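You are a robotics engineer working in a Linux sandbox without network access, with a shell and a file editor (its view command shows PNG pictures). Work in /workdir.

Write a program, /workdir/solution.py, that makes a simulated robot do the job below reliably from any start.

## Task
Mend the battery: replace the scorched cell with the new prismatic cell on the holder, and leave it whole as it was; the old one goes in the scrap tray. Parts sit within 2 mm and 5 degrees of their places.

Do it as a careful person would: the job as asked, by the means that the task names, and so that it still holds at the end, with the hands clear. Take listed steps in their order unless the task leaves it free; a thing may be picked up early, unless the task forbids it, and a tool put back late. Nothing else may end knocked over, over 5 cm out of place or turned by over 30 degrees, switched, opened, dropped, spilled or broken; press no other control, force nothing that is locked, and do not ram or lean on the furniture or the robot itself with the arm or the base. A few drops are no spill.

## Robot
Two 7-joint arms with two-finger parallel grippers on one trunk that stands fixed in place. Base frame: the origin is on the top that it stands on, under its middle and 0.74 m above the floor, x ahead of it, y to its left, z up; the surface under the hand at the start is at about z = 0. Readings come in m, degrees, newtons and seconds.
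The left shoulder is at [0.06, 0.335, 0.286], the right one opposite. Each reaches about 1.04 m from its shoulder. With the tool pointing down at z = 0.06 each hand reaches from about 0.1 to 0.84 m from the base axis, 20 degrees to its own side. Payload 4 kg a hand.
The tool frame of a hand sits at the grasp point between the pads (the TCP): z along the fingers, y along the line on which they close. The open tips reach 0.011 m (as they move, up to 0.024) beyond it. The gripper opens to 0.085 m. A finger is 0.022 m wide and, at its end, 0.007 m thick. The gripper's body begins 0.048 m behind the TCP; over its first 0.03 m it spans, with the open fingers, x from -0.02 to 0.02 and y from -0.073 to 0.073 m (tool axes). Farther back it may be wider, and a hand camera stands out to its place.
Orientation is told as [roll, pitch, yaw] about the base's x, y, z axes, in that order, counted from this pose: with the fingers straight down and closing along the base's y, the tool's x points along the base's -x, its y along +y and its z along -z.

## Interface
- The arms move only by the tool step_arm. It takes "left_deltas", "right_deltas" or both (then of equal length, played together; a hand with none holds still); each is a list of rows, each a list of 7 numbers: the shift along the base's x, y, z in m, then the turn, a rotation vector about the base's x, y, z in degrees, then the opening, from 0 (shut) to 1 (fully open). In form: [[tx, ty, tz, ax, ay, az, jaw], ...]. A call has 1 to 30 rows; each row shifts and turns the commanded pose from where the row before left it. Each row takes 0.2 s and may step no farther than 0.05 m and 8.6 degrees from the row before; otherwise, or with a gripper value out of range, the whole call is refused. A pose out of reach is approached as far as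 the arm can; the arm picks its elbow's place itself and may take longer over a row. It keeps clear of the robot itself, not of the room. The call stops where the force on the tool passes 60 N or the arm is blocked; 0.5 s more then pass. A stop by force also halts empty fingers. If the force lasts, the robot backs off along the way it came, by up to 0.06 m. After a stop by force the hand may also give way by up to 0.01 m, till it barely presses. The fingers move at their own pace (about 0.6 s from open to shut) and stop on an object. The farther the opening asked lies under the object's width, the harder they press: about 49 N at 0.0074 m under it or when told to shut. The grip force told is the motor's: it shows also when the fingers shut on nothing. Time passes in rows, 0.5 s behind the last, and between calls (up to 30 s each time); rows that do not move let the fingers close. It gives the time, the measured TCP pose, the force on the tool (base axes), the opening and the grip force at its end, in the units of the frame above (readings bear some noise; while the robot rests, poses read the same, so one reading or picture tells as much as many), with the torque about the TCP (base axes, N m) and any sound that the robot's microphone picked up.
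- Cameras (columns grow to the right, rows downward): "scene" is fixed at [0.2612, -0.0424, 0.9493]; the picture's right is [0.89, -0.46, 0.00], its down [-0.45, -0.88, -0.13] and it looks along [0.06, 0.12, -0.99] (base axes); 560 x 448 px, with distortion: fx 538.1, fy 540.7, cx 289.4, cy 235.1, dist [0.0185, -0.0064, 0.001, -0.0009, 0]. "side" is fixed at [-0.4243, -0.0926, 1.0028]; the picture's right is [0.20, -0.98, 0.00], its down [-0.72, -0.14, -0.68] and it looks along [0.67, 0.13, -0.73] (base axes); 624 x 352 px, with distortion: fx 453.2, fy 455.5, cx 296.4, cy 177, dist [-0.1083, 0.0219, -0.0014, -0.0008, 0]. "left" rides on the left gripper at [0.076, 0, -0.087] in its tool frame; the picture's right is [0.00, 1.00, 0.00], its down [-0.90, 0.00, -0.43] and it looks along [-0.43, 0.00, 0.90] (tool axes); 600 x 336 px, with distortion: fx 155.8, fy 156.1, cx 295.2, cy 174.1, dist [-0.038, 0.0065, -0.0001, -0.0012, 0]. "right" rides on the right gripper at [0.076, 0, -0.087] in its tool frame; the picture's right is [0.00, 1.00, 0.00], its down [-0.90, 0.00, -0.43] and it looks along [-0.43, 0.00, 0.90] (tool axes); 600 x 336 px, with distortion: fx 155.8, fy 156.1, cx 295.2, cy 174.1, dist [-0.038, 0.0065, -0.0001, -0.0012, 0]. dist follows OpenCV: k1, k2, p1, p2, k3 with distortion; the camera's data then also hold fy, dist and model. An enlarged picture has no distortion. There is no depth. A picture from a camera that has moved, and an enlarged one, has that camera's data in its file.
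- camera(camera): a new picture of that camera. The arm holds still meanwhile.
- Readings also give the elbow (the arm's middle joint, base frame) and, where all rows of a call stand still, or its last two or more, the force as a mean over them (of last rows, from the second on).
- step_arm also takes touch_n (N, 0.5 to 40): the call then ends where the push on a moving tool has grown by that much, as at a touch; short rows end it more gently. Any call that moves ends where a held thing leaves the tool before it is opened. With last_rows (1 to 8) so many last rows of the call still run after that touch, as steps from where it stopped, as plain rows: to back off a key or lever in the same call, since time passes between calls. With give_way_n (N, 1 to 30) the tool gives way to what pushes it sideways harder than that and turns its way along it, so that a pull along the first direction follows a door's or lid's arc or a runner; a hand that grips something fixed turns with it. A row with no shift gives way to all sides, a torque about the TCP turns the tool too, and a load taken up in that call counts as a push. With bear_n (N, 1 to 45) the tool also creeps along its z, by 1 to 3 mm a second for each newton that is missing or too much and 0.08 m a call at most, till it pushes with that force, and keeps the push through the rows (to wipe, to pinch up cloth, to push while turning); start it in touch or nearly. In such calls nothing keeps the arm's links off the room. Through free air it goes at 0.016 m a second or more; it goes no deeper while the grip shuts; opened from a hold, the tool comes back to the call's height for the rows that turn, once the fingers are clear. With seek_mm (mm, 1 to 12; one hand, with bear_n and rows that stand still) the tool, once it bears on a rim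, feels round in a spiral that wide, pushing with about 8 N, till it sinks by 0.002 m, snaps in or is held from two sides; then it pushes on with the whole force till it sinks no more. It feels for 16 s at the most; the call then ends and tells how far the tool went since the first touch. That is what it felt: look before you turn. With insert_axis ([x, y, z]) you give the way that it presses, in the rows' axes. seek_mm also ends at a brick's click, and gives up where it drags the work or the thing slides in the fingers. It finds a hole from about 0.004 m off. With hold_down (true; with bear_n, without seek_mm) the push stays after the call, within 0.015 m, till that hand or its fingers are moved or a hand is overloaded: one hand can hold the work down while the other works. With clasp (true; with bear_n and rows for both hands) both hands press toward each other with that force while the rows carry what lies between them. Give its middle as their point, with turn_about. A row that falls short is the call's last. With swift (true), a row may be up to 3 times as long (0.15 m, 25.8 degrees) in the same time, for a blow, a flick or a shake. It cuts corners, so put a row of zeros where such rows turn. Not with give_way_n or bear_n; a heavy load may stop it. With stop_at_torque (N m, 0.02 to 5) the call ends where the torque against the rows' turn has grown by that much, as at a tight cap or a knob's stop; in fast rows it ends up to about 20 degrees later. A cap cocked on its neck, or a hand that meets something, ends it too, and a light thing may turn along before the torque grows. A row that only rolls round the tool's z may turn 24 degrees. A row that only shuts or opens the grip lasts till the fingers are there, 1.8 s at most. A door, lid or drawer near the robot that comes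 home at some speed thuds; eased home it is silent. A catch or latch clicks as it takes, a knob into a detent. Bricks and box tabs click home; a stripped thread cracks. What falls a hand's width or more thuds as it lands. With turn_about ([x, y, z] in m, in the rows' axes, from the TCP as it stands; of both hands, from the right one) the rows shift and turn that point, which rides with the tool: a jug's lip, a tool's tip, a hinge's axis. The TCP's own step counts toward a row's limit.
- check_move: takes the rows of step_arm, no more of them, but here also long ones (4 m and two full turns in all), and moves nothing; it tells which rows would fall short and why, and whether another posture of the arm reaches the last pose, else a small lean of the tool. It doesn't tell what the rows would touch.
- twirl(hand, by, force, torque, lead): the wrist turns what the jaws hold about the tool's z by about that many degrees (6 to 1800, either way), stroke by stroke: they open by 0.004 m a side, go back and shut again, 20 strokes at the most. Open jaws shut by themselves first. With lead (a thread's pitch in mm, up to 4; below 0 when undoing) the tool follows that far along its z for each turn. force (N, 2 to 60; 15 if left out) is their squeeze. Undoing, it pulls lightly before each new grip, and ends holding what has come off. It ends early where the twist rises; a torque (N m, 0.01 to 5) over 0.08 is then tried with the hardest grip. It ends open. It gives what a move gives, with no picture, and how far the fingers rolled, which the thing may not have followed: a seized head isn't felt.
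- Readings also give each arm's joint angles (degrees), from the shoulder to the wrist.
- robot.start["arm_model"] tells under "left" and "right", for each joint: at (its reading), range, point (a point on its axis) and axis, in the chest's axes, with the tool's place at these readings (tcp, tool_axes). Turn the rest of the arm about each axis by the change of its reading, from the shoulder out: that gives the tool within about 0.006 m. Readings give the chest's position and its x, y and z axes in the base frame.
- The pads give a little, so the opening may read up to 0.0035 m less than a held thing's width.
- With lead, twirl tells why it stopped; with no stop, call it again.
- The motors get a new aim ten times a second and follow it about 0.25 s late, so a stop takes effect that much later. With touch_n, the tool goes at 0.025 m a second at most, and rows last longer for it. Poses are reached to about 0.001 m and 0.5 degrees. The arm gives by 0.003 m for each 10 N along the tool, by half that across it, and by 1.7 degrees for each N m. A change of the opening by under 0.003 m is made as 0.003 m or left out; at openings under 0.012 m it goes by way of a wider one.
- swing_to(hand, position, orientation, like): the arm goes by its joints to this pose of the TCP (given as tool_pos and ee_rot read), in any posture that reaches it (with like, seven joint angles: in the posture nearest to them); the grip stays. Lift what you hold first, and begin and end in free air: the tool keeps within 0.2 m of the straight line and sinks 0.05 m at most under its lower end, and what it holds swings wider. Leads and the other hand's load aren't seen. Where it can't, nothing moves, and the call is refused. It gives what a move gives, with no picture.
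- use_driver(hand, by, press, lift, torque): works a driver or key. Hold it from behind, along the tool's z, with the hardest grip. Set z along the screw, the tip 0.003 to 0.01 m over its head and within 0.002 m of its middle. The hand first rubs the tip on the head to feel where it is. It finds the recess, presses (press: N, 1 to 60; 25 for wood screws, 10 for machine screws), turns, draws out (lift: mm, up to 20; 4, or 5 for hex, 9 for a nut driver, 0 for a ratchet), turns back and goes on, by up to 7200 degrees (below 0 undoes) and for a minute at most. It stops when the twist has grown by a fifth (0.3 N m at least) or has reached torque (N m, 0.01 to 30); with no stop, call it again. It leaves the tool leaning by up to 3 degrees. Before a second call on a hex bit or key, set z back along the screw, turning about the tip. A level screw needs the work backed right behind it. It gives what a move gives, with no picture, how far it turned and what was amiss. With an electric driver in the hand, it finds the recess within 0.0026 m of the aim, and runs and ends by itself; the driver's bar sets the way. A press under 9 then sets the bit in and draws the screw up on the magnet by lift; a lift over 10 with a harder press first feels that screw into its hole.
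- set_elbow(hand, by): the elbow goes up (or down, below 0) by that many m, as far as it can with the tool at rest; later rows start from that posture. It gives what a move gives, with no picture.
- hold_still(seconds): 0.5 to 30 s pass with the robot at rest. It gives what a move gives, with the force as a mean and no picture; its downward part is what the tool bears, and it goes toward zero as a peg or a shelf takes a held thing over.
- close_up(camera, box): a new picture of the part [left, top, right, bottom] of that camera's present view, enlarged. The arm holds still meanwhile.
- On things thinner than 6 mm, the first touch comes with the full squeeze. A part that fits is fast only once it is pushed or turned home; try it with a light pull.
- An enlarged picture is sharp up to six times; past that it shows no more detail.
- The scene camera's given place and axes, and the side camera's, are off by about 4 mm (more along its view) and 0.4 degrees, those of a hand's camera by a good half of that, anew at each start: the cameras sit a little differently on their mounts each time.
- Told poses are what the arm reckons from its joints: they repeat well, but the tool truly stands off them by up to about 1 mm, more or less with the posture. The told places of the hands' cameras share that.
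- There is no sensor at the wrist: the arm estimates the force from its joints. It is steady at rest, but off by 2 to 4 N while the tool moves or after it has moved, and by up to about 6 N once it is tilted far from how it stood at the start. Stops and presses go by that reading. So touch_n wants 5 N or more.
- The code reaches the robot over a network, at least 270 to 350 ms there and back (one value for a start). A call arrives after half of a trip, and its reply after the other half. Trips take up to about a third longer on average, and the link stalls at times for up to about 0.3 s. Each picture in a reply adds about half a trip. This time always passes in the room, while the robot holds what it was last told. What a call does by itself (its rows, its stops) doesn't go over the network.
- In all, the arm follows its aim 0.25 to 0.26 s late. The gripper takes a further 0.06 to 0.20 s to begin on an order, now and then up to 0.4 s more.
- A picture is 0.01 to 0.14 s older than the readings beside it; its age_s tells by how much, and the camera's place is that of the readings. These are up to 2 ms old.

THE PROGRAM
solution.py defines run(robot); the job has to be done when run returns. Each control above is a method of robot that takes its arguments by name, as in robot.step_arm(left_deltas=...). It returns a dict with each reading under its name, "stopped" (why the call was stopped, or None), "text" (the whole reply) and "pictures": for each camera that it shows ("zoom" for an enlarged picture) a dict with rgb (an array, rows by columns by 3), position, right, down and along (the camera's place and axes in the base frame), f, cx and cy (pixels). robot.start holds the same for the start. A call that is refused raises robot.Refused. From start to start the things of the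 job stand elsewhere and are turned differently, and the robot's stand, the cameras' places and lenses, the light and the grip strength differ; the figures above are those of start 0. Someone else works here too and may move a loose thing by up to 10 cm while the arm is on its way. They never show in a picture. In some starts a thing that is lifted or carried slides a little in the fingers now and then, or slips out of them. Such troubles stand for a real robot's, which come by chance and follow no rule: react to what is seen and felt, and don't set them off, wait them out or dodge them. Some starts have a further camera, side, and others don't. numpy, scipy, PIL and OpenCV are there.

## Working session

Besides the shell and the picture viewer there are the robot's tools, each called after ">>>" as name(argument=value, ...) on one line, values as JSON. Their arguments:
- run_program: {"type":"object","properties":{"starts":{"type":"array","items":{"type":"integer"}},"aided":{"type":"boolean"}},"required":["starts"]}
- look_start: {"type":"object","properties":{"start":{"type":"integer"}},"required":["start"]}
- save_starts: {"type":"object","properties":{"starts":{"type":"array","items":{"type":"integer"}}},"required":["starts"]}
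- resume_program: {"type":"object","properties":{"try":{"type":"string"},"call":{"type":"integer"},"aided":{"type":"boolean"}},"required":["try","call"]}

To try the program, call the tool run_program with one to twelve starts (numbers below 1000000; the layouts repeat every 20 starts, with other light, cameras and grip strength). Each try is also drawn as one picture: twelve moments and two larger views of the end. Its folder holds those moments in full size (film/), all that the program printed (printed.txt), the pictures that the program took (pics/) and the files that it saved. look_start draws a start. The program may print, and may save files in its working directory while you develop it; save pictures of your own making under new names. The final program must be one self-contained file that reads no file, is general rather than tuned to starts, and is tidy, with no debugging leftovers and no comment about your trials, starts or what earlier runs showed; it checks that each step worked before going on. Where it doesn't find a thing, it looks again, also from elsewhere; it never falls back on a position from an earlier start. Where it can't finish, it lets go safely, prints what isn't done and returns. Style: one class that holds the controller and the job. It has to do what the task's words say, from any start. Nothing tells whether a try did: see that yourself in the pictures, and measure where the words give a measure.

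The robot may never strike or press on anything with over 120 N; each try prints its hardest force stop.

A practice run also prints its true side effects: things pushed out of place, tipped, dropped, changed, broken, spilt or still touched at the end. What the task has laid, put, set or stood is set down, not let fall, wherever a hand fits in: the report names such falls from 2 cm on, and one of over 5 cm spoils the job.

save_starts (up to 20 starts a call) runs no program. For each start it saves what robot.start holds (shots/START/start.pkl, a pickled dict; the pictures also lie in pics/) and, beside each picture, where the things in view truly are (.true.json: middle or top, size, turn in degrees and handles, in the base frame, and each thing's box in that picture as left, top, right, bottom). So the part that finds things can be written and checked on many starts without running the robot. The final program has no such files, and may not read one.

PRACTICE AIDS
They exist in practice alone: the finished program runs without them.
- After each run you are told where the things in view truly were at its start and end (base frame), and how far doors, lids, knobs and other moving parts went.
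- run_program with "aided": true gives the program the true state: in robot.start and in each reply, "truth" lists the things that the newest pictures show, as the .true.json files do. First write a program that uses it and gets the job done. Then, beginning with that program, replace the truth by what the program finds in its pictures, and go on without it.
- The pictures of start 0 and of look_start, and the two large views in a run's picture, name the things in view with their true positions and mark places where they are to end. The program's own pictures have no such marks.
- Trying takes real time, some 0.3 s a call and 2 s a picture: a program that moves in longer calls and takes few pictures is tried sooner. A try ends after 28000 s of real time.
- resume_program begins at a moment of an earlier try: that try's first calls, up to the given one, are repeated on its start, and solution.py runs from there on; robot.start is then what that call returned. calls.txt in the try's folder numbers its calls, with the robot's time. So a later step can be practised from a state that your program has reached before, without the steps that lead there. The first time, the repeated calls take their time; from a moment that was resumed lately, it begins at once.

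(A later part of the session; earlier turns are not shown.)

View /workdir/runs/036_start15/film.png

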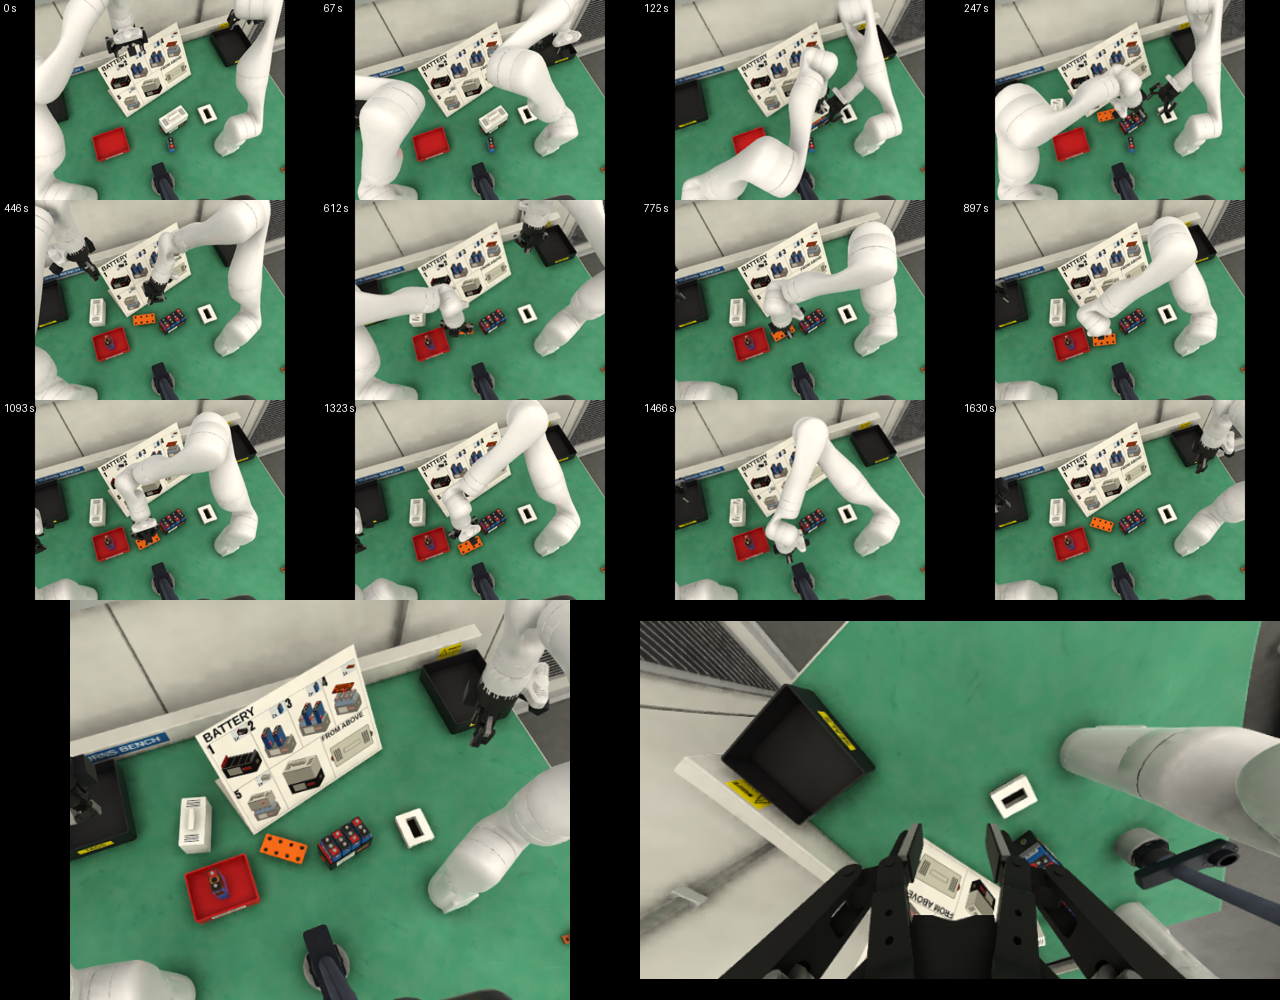

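```bash
cd /workdir && wc -l src/*.py && cat src/a_head.py
```

```text
   788 src/a_head.py
   442 src/b_core.py
   266 src/c_look.py
   569 src/c_work.py
    28 src/x_drop.py
    31 src/x_lid.py
    90 src/x_log.py
    22 src/x_res.py
    19 src/x_res18.py
    32 src/x_res18b.py
    21 src/x_shift.py
  2308 total
"""Mend the battery: swap its scorched cell for the new one and close it again.

One hand holds the case while the other pulls off the lid and the contact bridge and draws the
scorched cell.  Things are found by matching box models to the pictures, and every grasp and every
fit is lined up with a close view from the working hand.  Lengths are in metres, angles in degrees
and poses are 4 x 4 matrices; the part models are written in millimetres.
"""
import collections
import itertools

import cv2
import numpy as np
from scipy import ndimage
from scipy.sparse.csgraph import dijkstra
from scipy.spatial.distance import cdist
from scipy.spatial.transform import Rotation

HANDS = ("right", "left")
SIDES = {"right": -1, "left": 1}
OTHER = {"left": "right", "right": "left"}
FULL_OPENING = 0.085
GREY, GREEN, WHITE, DARK, BLUE, RED, ORANGE, KNOWN = range(8)
BOX_EDGE, MARK_EDGE, FINE_LINE = range(3)
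DOWN = np.diag([-1.0, 1.0, -1.0, 1.0])
JOINT_WEIGHTS = np.array([1, 1.2, 0.8, 1, 0.6, 0.7, 0.35])
SURVEY_HEIGHT, SURVEY_FLOOR = 0.35, 0.28
SURVEY_STANDS = (((0.46, 0.2, 180), (0.24, 0.04, 135), (0.33, 0.38, 0)),
                 ((0.5, 0.04, 180), (0.18, 0.1, 45), (0.4, 0.3, 90)))
TRAVEL_GAP, WORK_GAP = 0.02, 0.003
ATTEMPTS = 20
LEAST_SHARE, LEAST_AGREEMENT = 0.32, 0.1
LEAST_SCORE = {"battery": 0.2, "lid": 0.2, "bridge": 0.1, "new cell": -0.04, "old cell": -0.04,
               "tray": 0.15, "holder": 0.05}


# ---------------------------------------------------------------------------------- geometry
def pose(place=(0, 0, 0), yaw=0.0, pitch=0.0, roll=0.0):
    matrix = np.eye(4)
    matrix[:3, :3] = Rotation.from_euler("xyz", [roll, pitch, yaw], degrees=True).as_matrix()
    matrix[:3, 3] = place
    return matrix


def inverse(matrix):
    return np.linalg.inv(matrix)


def carry(matrix, points):
    """Points of a frame (or of a stack of frames) in the frame above it."""
    return np.asarray(points) @ np.swapaxes(matrix[..., :3, :3], -1, -2) + matrix[..., None, :3, 3]


def shifted(matrix, shift):
    result = matrix.copy()
    result[:3, 3] += shift
    return result


def raised(matrix, height):
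    return shifted(matrix, (0, 0, height))


def yaw_of(matrix):
    return np.degrees(np.arctan2(matrix[1, 0], matrix[0, 0]))


def tilt_of(matrix):
    return np.degrees(np.arccos(np.clip(matrix[2, 2], -1, 1)))


def turn_between(first, second):
    return Rotation.from_matrix(second[:3, :3] @ first[:3, :3].T).as_rotvec(degrees=True)


def is_level(matrix):
    """Whether a pose lies square on one of its faces."""
    return np.abs(matrix[2, :3]).max() > 0.9995


def apart(first, second):
    """Distance and angle between two poses."""
    return np.linalg.norm(second[:3, 3] - first[:3, 3]), np.linalg.norm(turn_between(first, second))


def nearer_way_round(where, other):
    """A pose or the same turned end for end, whichever is more like another."""
    return min(where, where @ FLIP, key=lambda each: apart(each, other)[1])


def backed(tool, distance):
    """A tool pose drawn back along its fingers."""
    return shifted(tool, -distance * tool[:3, 2])


def line_through(poses, stride=0.02, turn=8.0):
    """The given poses with others filled in between them."""
    result = [poses[0]]
    for first, second in zip(poses, poses[1:]):
        distance, angle = apart(first, second)
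        count = int(max(distance / stride, angle / turn)) + 1
        for share in np.arange(1, count + 1) / count:
            step = shifted(first, share * (second[:3, 3] - first[:3, 3]))
            rotation = Rotation.from_rotvec(share * turn_between(first, second), degrees=True)
            step[:3, :3] = rotation.as_matrix() @ first[:3, :3]
            result.append(step)
    return np.array(result)


def grid(*axes):
    return np.stack(np.meshgrid(*axes, indexing="ij"), -1).reshape(-1, len(axes))


def box_corners(box):
    return grid(*np.transpose(box))


def box_distance(box, points):
    excess = np.abs(points - box.mean(0)) - (box[1] - box[0]) / 2
    return np.linalg.norm(np.maximum(excess, 0), axis=-1) + np.minimum(excess.max(-1), 0)


def box_hides(box, points, eye):
    """Whether the box lies on the line from each point to the eye."""
    sight = eye - points + 1e-12
    first, second = (box[0] - points) / sight, (box[1] - points) / sight
    enter, leave = np.minimum(first, second).max(-1), np.maximum(first, second).min(-1)
    return (enter < leave) & (leave > 0)


def beads(first, second, count):
    shares = np.linspace(0, 1, count)[:, None]
    return np.asarray(first)[..., None, :] * (1 - shares) + np.asarray(second)[..., None, :] * shares


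# ------------------------------------------------------------------------------- part models
def block(middle, size, colour, marks=(), corner=0.0, outlined=True):
    """A coloured box.  Marks are (middle, size, colour[, "round"]) and lie flat on its faces."""
    middle, half = np.array(middle, float), np.array(size) / 2

    def colour_at(points):
        result = np.full(len(points), colour)
        for place, extent, paint, *is_round in marks:
            offset = np.abs(points - place) / (np.array(extent) / 2 + 0.01)
            result[(np.linalg.norm(offset, axis=1) if is_round else offset.max(1)) <= 1] = paint
        return result

    def spread(centre, reach, pitch):
        counts = np.maximum(1, np.round(2 * reach / pitch)).astype(int)
        return centre + grid(*[(np.arange(n) + 0.5) * 2 / n - 1 for n in counts]) * reach

    def rim(centre, reach, normal, trim):
        for axis, side in itertools.product(np.flatnonzero(normal == 0), (-1, 1)):
            outward = side * np.eye(3)[axis]
            along = np.abs(np.cross(normal, outward))
            points = spread(centre + outward * reach, along * np.maximum(reach - trim - 1, 0), 2.0)
            yield points, np.tile(outward, (len(points), 1)), trim * along[2] / 1000

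    spots, edges = [], []
    for normal in np.vstack([np.eye(3), -np.eye(3)]):
        flat = 1 - np.abs(normal)
        face = middle + normal * half
        points = spread(face, flat * half, max(5.0, max(size) / 18))
        spots += [(*p, *normal, c) for p, c in zip(points, colour_at(points))]
        for points, outward, radius in rim(face, half, normal, corner) if outlined else ():
            for p, o, inner, outer in zip(points, outward, colour_at(points - outward),
                                          colour_at(points - normal)):
                edges.append((*p, *normal, *o, inner, outer, BOX_EDGE, radius))
        for place, extent, _, *is_round in marks:
            if abs((place - face) @ normal) > 0.01 or np.dot(extent, normal):
                continue
            borders = rim(np.array(place, float), np.array(extent) / 2, normal, 0)
            kind = FINE_LINE if sorted(extent)[1] < 3 else MARK_EDGE
            if is_round:
                angles = np.arange(12) * np.pi / 6
                outward = np.c_[np.cos(angles), np.sin(angles)] @ np.eye(3)[flat > 0]
                borders = [(place + outward * extent / 2, outward, 0)]
            for points, outward, _ in borders:
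                for p, o, inner, outer in zip(points, outward, colour_at(points - 0.4 * outward),
                                              colour_at(points + 0.4 * outward)):
                    if inner != outer and np.all(np.abs(p + 0.4 * o - middle) <= half + 0.01):
                        edges.append((*p, *normal, *o, inner, outer, kind, 0))
    spots, edges = np.array(spots), np.array(edges).reshape(-1, 13)
    spots[:, :3] /= 1000
    edges[:, :3] /= 1000
    return {"boxes": np.array([[middle - half, middle + half]]) / 1000, "spots": spots, "edges": edges}


def joined(colour, *pieces):
    """One model with a main colour from several, each given alone or as (model, pose), turned by half turns only.

    A model has boxes (low and high corner), spots (point, normal, colour) and edges (point, normal
    of the face, way out of the face or mark, inner colour, outer colour, kind, radius of its rounding).
    """
    boxes, spots, edges = [], [], []
    for piece in pieces:
        model, where = piece if isinstance(piece, tuple) else (piece, np.eye(4))
        boxes.append(np.sort(carry(where, model["boxes"]), axis=1))
        for rows, collected, vectors in ((model["spots"], spots, (3,)), (model["edges"], edges, (3, 6))):
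            rows = rows.copy()
            rows[:, :3] = carry(where, rows[:, :3])
            for column in vectors:
                rows[:, column:column + 3] = rows[:, column:column + 3] @ where[:3, :3].T
            collected.append(rows)
    boxes = np.vstack(boxes)

    def outside(points):
        return np.all([box_distance(box, points) > 0 for box in boxes], axis=0)

    spots, edges = np.vstack(spots), np.vstack(edges)
    spots, edges = (rows[outside(rows[:, :3] + 0.0005 * rows[:, 3:6])] for rows in (spots, edges))
    in_shadow = (edges[:, 9] == DARK) & (edges[:, 11] == BOX_EDGE) & (edges[:, 5] > 0)
    edges = edges[~in_shadow | outside(edges[:, :3] + 0.006 * edges[:, 6:9] - 0.001 * edges[:, 3:6])]
    return {"boxes": boxes, "spots": spots, "edges": edges, "colour": colour,
            "bounds": np.array([boxes[:, 0].min(0), boxes[:, 1].max(0)])}


def cell_model(scorched):
    """The plus pole lies toward -y."""
    vent = [((0, 0, 81), (21, 21, 0), ORANGE, "round"), ((0, 0, 81), (13, 13, 0), DARK, "round")]
    faces = [((x, 0, 79), (0, 36, 58), DARK, "round") for x in (-12, 12)]
    if not scorched:
        vent = [((0, 0, 81), (9, 9, 0), WHITE, "round")]
        faces = [((x, 0, 54), (0, 34, 22), WHITE) for x in (-12, 12)]
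    cap = [((0, 0, 80.2), (24, 52, 1.6), DARK)] + [((x, 0, 80.2), (0, 52, 1.6), DARK) for x in (-12, 12)]
    marks = [*faces, *cap, *vent, ((0, -15, 81), (18, 15, 0), RED), ((0, 15, 81), (18, 15, 0), DARK),
             ((0, -26, 73), (14, 0, 10), RED), ((0, 26, 73), (14, 0, 10), DARK)]
    studs = [block((0, y, 84.5), (8, 8, 7), WHITE, outlined=False) for y in (-15, 15)]
    return joined(BLUE, block((0, 0, 40.5), (24, 52, 81), BLUE, marks, corner=2.5), *studs)


CASE = joined(DARK, block((0, 0, 24), (124, 60, 48), DARK, corner=3),
              block((-58, 0, 55), (3, 48, 14), RED, outlined=False),
              block((58, 0, 55), (3, 48, 14), GREY, outlined=False))
LID = joined(WHITE, block((0, 0, 31), (124, 60, 62), WHITE, corner=3,
                          marks=[((s * x, 0, 62), (2, 34, 0), DARK) for s in (-1, 1) for x in (38, 43, 48, 53)]),
             block((0, 0, 69.5), (56, 14, 15), WHITE, outlined=False))
BRIDGE = joined(ORANGE, block((0, 0, 3), (108, 50, 6), ORANGE, corner=3,
                              marks=[((-42, -15, 6), (20, 16.5, 0), RED), ((42, -15, 6), (20, 16.5, 0), DARK)]),
                block((0, 0, 13), (66, 12, 14), ORANGE, outlined=False))
MODELS = {"lid": LID, "bridge": BRIDGE, "new cell": cell_model(False), "old cell": cell_model(True),
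          "tray": joined(RED, block((0, 0, 15), (150, 120, 30), RED, corner=6)),
          "holder": joined(WHITE, block((0, 0, 11), (70, 86, 22), WHITE, [((0, 0, 22), (26, 54, 0), DARK)], 5))}
LID["spots"][LID["spots"][:, 5] < 0, 6] = GREY  # its open side may be lit or in shadow
MODELS["tray"]["solids"] = np.array([[(-75, y, 0), (75, y + 4, 30)] for y in (-60, 56)]
                                    + [[(x, -60, 0), (x + 4, 60, 30)] for x in (-75, 71)]) / 1000
LID_SEAT, BRIDGE_SEAT = pose((0, 0, 0.048)), pose((0, 0, 0.085))
POCKETS = [pose((x, 0, 0.004), 180 * (i % 2)) for i, x in enumerate((-0.042, -0.014, 0.014, 0.042))]
FLIP = pose(yaw=180)
WORK_GRIPS = {"lid": (0.087, 0.014, 0.036), "bridge": (0.031, 0.012, 0.036),
              "new cell": (0.07, 0.052, 0.074), "old cell": (0.07, 0.052, 0.074)}
HOLD_LEANS = ((46, 180), (38, 180), (62, 0), (53, 0))
BENCH_MIDDLE = (0.36, 0)
HOLD_ROOM = np.array([(-0.2, -0.075, 0), (0.2, 0.075, 0.2)])
ON_A_FACE = ((90, 0), (-90, 0), (0, 90), (0, -90), (0, 180))
OTHER_RESTS = {"lid": (*ON_A_FACE, (0, 144), (0, -144)), "bridge": ((0, 142), (0, -142), (0, 180)),
               "new cell": ON_A_FACE, "old cell": ON_A_FACE}
TIPPING_BACK = {"bridge": ((0, 55), (0, -55), (55, 0), (-55, 0))}
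LIFTS = {"lid": 0.085, "bridge": 0.05, "new cell": 0.115, "old cell": 0.115}


def stood(name, turns):
    """A part turned by each of some (pitch, roll) and stood on a level top."""
    result = []
    for pitch, roll in turns:
        turn = pose(pitch=pitch, roll=roll)
        corners = carry(turn, np.vstack([box_corners(box) for box in MODELS.get(name, CASE)["boxes"]]))
        middle = (corners.min(0) + corners.max(0)) / 2
        result.append(shifted(turn, (-middle[0], -middle[1], -corners[:, 2].min())))
    return result


def rests(name):
    """The poses in which a part can lie on a level top, the upright one first."""
    return stood(name, [(0, 0), *OTHER_RESTS.get(name, ())])


def ways_up(name):
    """The poses in which a part may be let go, in ranks: upright, tipping upright by itself, on a side, aslant."""
    upright, *others = rests(name)
    return ([upright], stood(name, TIPPING_BACK.get(name, ())), [rest for rest in others if rest[2, 2] > -0.1],
            [rest for rest in others if -0.9 < rest[2, 2] < -0.1])


def tips_back(place):
    return 10 < tilt_of(place) < 75


def settled(name, place):
    """Where a part comes to rest when it is let go at a place."""
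    if not tips_back(place):
        return place
    corners = box_corners(MODELS[name]["boxes"][0])
    heights = carry(place, corners)[:, 2]
    pivot = corners[heights < heights.min() + 0.001].mean(0, keepdims=True)
    upright = pose(yaw=yaw_of(place))
    return shifted(upright, (carry(place, pivot) - carry(upright, pivot))[0] * (1, 1, 0))


# ------------------------------------------------------------------------ shape of the robot
def tip_reach(opening):
    """How far the fingertips stand beyond the TCP."""
    return 0.024 - 0.057 + np.sqrt(0.057 ** 2 - (opening / 2 - 0.006) ** 2)


def hand_balls(opening):
    """Balls (x, y, z, radius) in the tool frame that cover a hand, its camera and its wrist."""
    half, tip = opening / 2, tip_reach(opening)
    finger = [(x, half + 0.004, tip - z, 0.005) for x in (-0.006, 0.006) for z in (0.005, 0.018, 0.032)]
    finger += [(0, half + 0.011, tip - 0.022, 0.01), (0, half + 0.016, tip - 0.048, 0.015),
               (0, 0.041 + 0.4 * half, -0.052, 0.015), (0, 0.055, -0.076, 0.017),
               (0, 0.01 + half / 2, -0.056, 0.019), (0, 0.02, -0.075, 0.026), (0.064, 0.028, -0.153, 0.02)]
    body = [(0, 0, z, 0.042) for z in (-0.11, -0.14, -0.175, -0.21, -0.25)]
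    body += [(-0.045, 0, -0.097, 0.019), (-0.045, 0, -0.112, 0.019), (0.081, 0, -0.101, 0.022),
             (0.052, 0, -0.117, 0.012), (0.064, 0, -0.153, 0.02), (0, 0, -0.3, 0.05)]
< truncated lines 328-537 >
... view["centre"]) / view["focal"], np.ones(len(rows))] @ view["axes"]
        rays /= np.linalg.norm(rays, axis=1, keepdims=True)
        rays = rays[np.linalg.norm(np.cross(rays, spot - view["eye"]), axis=1) < 0.07]
        clues += [(view["eye"] + rays[::len(rays) // 50 + 1], view["eye"][None])] if len(rays) else []

    def rate(poses, count):
        frames, body = inverse(poses), model["boxes"][0]
        claimed = sum(box_hides(body, carry(frames, far), carry(frames, eye)).mean(1) for far, eye in clues)
        return match_scores(model, poses, views, count) + claimed / len(views) - 40 * sinking(model, poses, solid)

    return rate


def best_apart(poses, rate, count, distance, angle):
    """A count of the poses that rate best and differ from each other by some distance or angle."""
    scores, chosen = np.concatenate([rate(poses[i:i + 2000]) for i in range(0, len(poses), 2000)]), []
    for candidate in poses[np.argsort(-scores)[:300]]:
        gaps = [apart(candidate, other) for other in chosen]
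        if len(chosen) < count and all(gap[0] > distance or gap[1] > angle for gap in gaps):
            chosen.append(candidate)
    return chosen


def ranked(matches):
    return sorted(matches, key=lambda match: -match[0])


def search(model, rests, views, places):
    """The best matches (score, pose) of a model that lies in one of its rests on one of the places."""
    turns, poses = np.array([pose(yaw=yaw) for yaw in range(0, 360, 20)]), []
    main_colours = np.flatnonzero(np.bincount(model["spots"][:, 6].astype(int)) > 0.1 * len(model["spots"]))
    for rest in rests:
        middles = places + (0, 0, carry(rest, model["bounds"]).mean(0)[2])
        seen = np.array([labels_at(view, middles) for view in views])
        for place in places[np.isin(seen, main_colours).sum(0) > 2 * is_bare(seen).sum(0)]:
            poses.append(pose(place) @ turns @ rest)
    if not poses:
        return []
    guesses = best_apart(np.vstack(poses), lambda some: match_scores(model, some, views, 70), 8, 0.03, 45)
    return ranked(polish(model, guess, views) for guess in guesses)


def search_freely(model, views, guess, solid):
    """The best matches (score, pose) of a model that lies near a guess in any way, leaning or wedged."""
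    spot = carry(guess, model["bounds"]).mean(0)
    axes = [*(middle + np.arange(-0.06, 0.061, 0.006) for middle in spot[:2]), np.arange(0.004, 0.16, 0.006)]
    seen = np.array([labels_at(view, grid(*axes)) for view in views])
    votes = np.where(is_bare(seen), -1.5, 0.5 * (seen >= 0) + 0.5 * (seen == model["colour"])).sum(0)
    middle = grid(*axes)[ndimage.gaussian_filter(votes.reshape([len(axis) for axis in axes]), 2).argmax()]
    rng, poses = np.random.default_rng(0), np.tile(np.eye(4), (20000, 1, 1))
    poses[:16000, :3, :3] = Rotation.from_quat(rng.normal(size=(16000, 4))).as_matrix()
    poses[:16000, :3, 3] = rng.normal(middle, 0.008, (16000, 3))
    poses[16000:, :3, :3] = Rotation.from_rotvec(rng.normal(0, 0.15, (4000, 3))).as_matrix() @ guess[:3, :3]
    poses[16000:, :3, 3] = rng.normal(spot, (0.007, 0.007, 0.02), (4000, 3))
    poses = poses @ pose(-model["bounds"].mean(0))
    rate = free_rating(model, views, middle, solid)
    guesses = best_apart(poses, lambda some: rate(some, 70), 20, 0.015, 25)
    best = ranked(tumble(model, guess, rate) for guess in guesses)[:3]
    return ranked(tumble(model, twin, rate) for _, guess in best for twin in look_alikes(model, guess))


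def look_alikes(model, where):
    """A pose and three others in which a model's body fills about the same space."""
    middle, (_, width, height) = pose(model["boxes"][0].mean(0)), np.ptp(model["boxes"][0], axis=0)
    turns = [pose(roll=90), pose(roll=-90)] if abs(width - height) < 0.004 else [FLIP, pose(pitch=180)]
    return [where @ middle @ turn @ inverse(middle) for turn in (pose(), pose(roll=180), *turns)]


def red_end_votes(model, where, views):
    """How many more points of the case's red end are seen red than otherwise, with the battery at a pose."""
    spots, votes = CASE["spots"][CASE["spots"][:, 6] == RED], 0
    for view in views:
        points, eye = spots[:, :3] + 0.0003 * spots[:, 3:6], carry(inverse(where), view["eye"][None])[0]
        hidden = np.any([box_hides(box, points, eye) for box in model["boxes"]], axis=0)
        seen = labels_at(view, carry(where, spots[~hidden, :3]))
        votes += 2 * np.sum(seen == RED) - np.sum(seen >= 0)
    return votes


def handle_showing(where, views):
    """The share of the lid's handle that is seen to jut out beside its body, less the share in whose place is mat."""
    body, handle = LID["boxes"] + np.array([[[-0.002], [0.002]], [[0.002], [-0.002]]])
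    points, votes = grid(*np.linspace(*handle, 6).T), 0
    for view in views:
        eye = carry(inverse(where), view["eye"][None])[0]
        seen = labels_at(view, carry(where, points[~box_hides(body, 2 * points - eye, eye)]))
        votes += np.isin(seen, (WHITE, GREY)).sum() - is_bare(seen).sum()
    return votes / len(points) / len(views)


def polish(model, guess, views):
    """Slide and turn a pose on the bench till it matches best."""
    for reach in (0.008, 0.004, 0.004, 0.002):
        middle = carry(guess, model["bounds"]).mean(0) * (1, 1, 0)
        moves = [pose(middle + (x * reach, y * reach, 0), 1000 * reach * turn) @ pose(-middle)
                 for x, y, turn in itertools.product((0, -1, 1), repeat=3)]
        poses = np.array(moves) @ guess
        scores = match_scores(model, poses, views, 400)
        guess = poses[scores.argmax()]
    return scores.max(), guess


def tumble(model, guess, rate):
    """Move and tip a pose freely till it rates best, for a thing that leans on another."""
    rng, middle = np.random.default_rng(0), pose(model["bounds"].mean(0))
    for reach in (0.008, 0.008, 0.006, 0.004, 0.003, 0.002, 0.001):
        changes = np.vstack([np.zeros(6), rng.normal(0, reach, (250, 6))])
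        poses = guess @ middle @ np.array([pose(each[:3], *1500 * each[3:]) for each in changes]) @ inverse(middle)
        scores = rate(poses, 300)
        guess = poses[scores.argmax()]
    return scores.max(), guess


def find_edges(model, where, view, reach, outline_only):
    """For each edge point in sight: the point, its pixel direction across the edge, the pixel at
    which the picture shows the edge (NaN if it doesn't) and the pixels per metre across it.
    Fine lines may be blurred away, so they are left out where they don't show."""
    edges = model["edges"]
    eye = carry(inverse(where), view["eye"][None])[0]
    sight = eye - edges[:, :3]
    sight /= np.linalg.norm(sight, axis=1, keepdims=True)
    boxed = edges[:, 11] == BOX_EDGE
    next_face = (sight * edges[:, 6:9]).sum(1)
    keep = ((sight * edges[:, 3:6]).sum(1) > 0.15) & (boxed | (not outline_only))
    keep &= ~(boxed & (next_face > 0) & ((edges[:, 9] == edges[:, 10]) | (next_face < 0.1)))
    for box in model["boxes"]:
        keep &= ~box_hides(box, edges[:, :3] + 0.0003 * edges[:, 3:6], eye)
    edges, sight = edges[keep], sight[keep]
    corner = edges[:, 3:6] + edges[:, 6:9]
    grazed = np.cross(sight, (0, 0, 1))
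    grazed *= np.sign((grazed * corner).sum(1, keepdims=True)) / np.linalg.norm(grazed, axis=1, keepdims=True)
    edges[:, :3] += edges[:, 12:] * (grazed - corner)
    edges = edges[labels_at(view, carry(where, edges[:, :3])) >= 0]
    pixel, along, out = (project(view, carry(where, edges[:, :3] + 1e-4 * way))[0] for way in
                         (0, np.cross(edges[:, 3:6], edges[:, 6:9]), edges[:, 6:9]))
    across = (along - pixel)[:, ::-1] * (1, -1)
    across /= np.linalg.norm(across, axis=1, keepdims=True)
    across *= np.sign(((out - pixel) * across).sum(1, keepdims=True))
    scale = view["focal"][0] / project(view, carry(where, edges[:, :3]))[1]
    if not len(edges):
        return edges[:, :3], across, pixel, scale
    steps = np.arange(-1, 1.001, 0.5 / (span := np.ceil(reach * scale.max()) + 4)) * span
    x, y = np.moveaxis(pixel[:, None] + steps[:, None] * across[:, None], -1, 0).astype(np.float32)
    profile = cv2.remap(view["smooth"], x, y, cv2.INTER_LINEAR, borderMode=cv2.BORDER_REPLICATE)
    labels = cv2.remap(view["labels"], x, y, cv2.INTER_NEAREST, borderMode=cv2.BORDER_REPLICATE) % KNOWN
    slope = np.linalg.norm(np.roll(profile, -1, 1) - np.roll(profile, 1, 1), axis=-1)
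    before, after = np.roll(slope, 1, 1), np.roll(slope, -1, 1)
    inner, outer = np.roll(labels, 4, 1), np.roll(labels, -4, 1)
    fits = (inner == edges[:, 9:10]) & (outer != edges[:, 9:10]) & (slope >= before) & (slope > after) & (slope > 6)
    fits &= np.abs(steps) <= reach * scale[:, None] + 1
    best = (fits * np.sqrt(slope) * np.exp(-(steps / (reach * scale[:, None] + 1)) ** 2)).argmax(1)
    rows = np.arange(len(edges))
    a, b, c = before[rows, best], slope[rows, best], after[rows, best]
    offset = steps[best] + 0.25 * (a - c) / np.minimum(a - 2 * b + c, -1e-6)
    pixel += np.where(fits[rows, best], offset, np.nan)[:, None] * across
    counts = fits[rows, best] | (edges[:, 11] != FINE_LINE)
    return edges[counts, :3], across[counts], pixel[counts], scale[counts]


def fit_edges(model, guess, views, leeway, reach=0.005):
    """Move a pose till the model's edges lie on those of the pictures.

    leeway tells how far the pose may be off, along and about its own x, y and z.  Gives the pose, and
    the share and the number of the edge points in sight that were found where they belong.
    """
    leeway = np.array(leeway, float)

    def moved(change):
        return guess @ pose(change[:3] * leeway[:3], *(change[3:] * leeway[3:])[::-1])

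    def misses(change, found):
        return np.concatenate([((project(view, carry(moved(change), points))[0] - pixel) * across).sum(1) / scale
                               for view, (points, across, pixel, scale) in zip(views, found)])

    change = np.zeros(6)
    for turn, span in enumerate((reach, reach * 0.6, 0.002, 0.0015, 0.001, 0.001)):
        found = [find_edges(model, moved(change), view, span, turn < 2 and reach > 0.003) for view in views]
        for spread in (span, span / 2, span / 4):
            miss = misses(change, found)
            good = np.isfinite(miss)
            slopes = np.array([misses(change + 0.01 * axis, found) - miss for axis in np.eye(6)]).T[good] / 0.01
            weights = 1 / (1 + (miss[good] / spread) ** 2) ** 2 / span ** 2
            change -= np.linalg.solve(slopes.T @ (weights[:, None] * slopes) + np.eye(6),
                                      slopes.T @ (weights * miss[good]) + change)
    hits = np.abs(misses(change, found)) < 0.0006
    backing = max(least_found(across, np.isfinite(pixel[:, 0])) for _, across, pixel, _ in found)
    return moved(change), min(hits.sum() / max(len(hits), 40), 3 * backing), hits.sum()


def least_found(across, found):
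    """The share of edge points found in the worst direction; it is low where a model has slid along its edges."""
    angles = np.radians(np.arange(0, 180, 15))
    weights = (across @ np.array([np.cos(angles), np.sin(angles)])) ** 8
    return np.min((found @ weights + 1) / (weights.sum(0) + 1))


def fit_in_hand(model, tool, held, view):
    """The pose of a part that is held between the pads, where it may have slid or turned; None if unclear."""
    spin = np.abs(held[:3, :3].T)
    leeway = np.r_[spin @ (0.004, 0.001, 0.006), spin @ (0.3, 4, 0.3)]
    slides = grid(np.arange(-0.03, 0.031, 0.005), np.arange(-0.012, 0.03, 0.004), np.arange(-40, 41, 8))
    slid = tool @ np.array([pose((x, 0, z), pitch=pitch) for x, z, pitch in slides]) @ held
    fits = []
    for guess in (tool @ held, *slid[np.argsort(-match_scores(model, slid, [view], 300))[:4]]):
        where, share, _ = fit_edges(model, guess, [view], leeway)
        distance, angle = apart(tool @ held, where)
        doubt = min(15 * distance + 0.01 * angle, 0.25)
        if share > LEAST_SHARE + doubt / 2:
            fits.append((share + match_scores(model, where[None], [view], 400)[0] - doubt, where))
    return ranked(fits)[0][1] if fits else None


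def eye_error(views, openings):
    """How far a hand's camera sits from its given place, from the grey sides of its finger pads.

    The views are given in the tool frame.  The long edges of the pads tell the error across the
    fingers, their ends the error along them.
    """
    def contrasts(errors, outward, back, gap):
        """The change of colour across points of the pads' sides, for each of the errors."""
        result = []
        for (view, opening), side in itertools.product(zip(views, openings), (-1, 1)):
            points = grid([0.011], opening / 2 + np.array(outward), tip_reach(opening) - np.array(back))
            shades = []
            for shift in (np.array(gap), -np.array(gap)):
                pixels = project(view, (points + shift) * (1, side, 1) - errors[:, None])[0].astype(np.float32)
                shades.append(cv2.remap(view["smooth"], pixels, None, cv2.INTER_LINEAR, None, cv2.BORDER_REPLICATE))
            result.append(np.log((shades[0] + 20) / (shades[1] + 20)))
        return np.concatenate(result, 1)

    def strength(changes):
        return np.minimum(np.abs(changes).max(-1), 0.6).mean(1)

    error, along = np.zeros(3), np.linspace(0.013, 0.027, 8)
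    for step, gap in ((0.0004, 0.0004), (0.00005, 0.0002)):
        errors = error + step * grid(np.arange(-30, 31), np.arange(-25, 26), [0])
        inner = np.minimum(contrasts(errors, [0.0016], along, (0, gap, 0)), 0.9).mean((1, 2))
        error = errors[(2 * inner + strength(contrasts(errors, [0.0068], along, (0, gap, 0)))).argmax()]
    errors = error + grid([0], [0], np.arange(-0.014, 0.014, 0.0001))
    tips = strength(contrasts(errors, [0.0008, 0.0025, 0.004, 0.0055], [0.004], (0, 0, 0.0004)))
    return errors[tips.argmax()]


def carve(views):
    """Heights in map cells of all that stands on the mat, and the cells that were never seen through."""
    cells = MAP_ORIGIN + MAP_PITCH * grid(*map(np.arange, (*MAP_SHAPE[:2], MAP_TALLEST)))
    solid = np.ones(len(cells), bool)
    for view in views:
        mat = cv2.erode((view["labels"] == GREEN).astype(np.uint8), np.ones((3, 3)))
        solid[solid] = labels_at(dict(view, labels=mat), cells[solid]) != 1
    solid = solid.reshape(*MAP_SHAPE[:2], -1)
    return np.cumprod(solid, axis=2).sum(2), solid


def distance_within(cells):
    """How far each of some map cells is from the nearest that is not one of them."""
    return ndimage.distance_transform_edt(cells) * MAP_PITCH


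def bench_of(heights):
    """The map cells inside the outline of the mat."""
    patches = ndimage.label(ndimage.binary_opening(heights == 0, iterations=2))[0]
    mat = patches == np.bincount(patches[patches > 0], minlength=1).argmax()
    outline = cv2.convexHull(np.argwhere(mat)[:, ::-1].astype(np.int32))
    return cv2.fillConvexPoly(np.zeros(heights.shape, np.uint8), outline, 1) > 0
```

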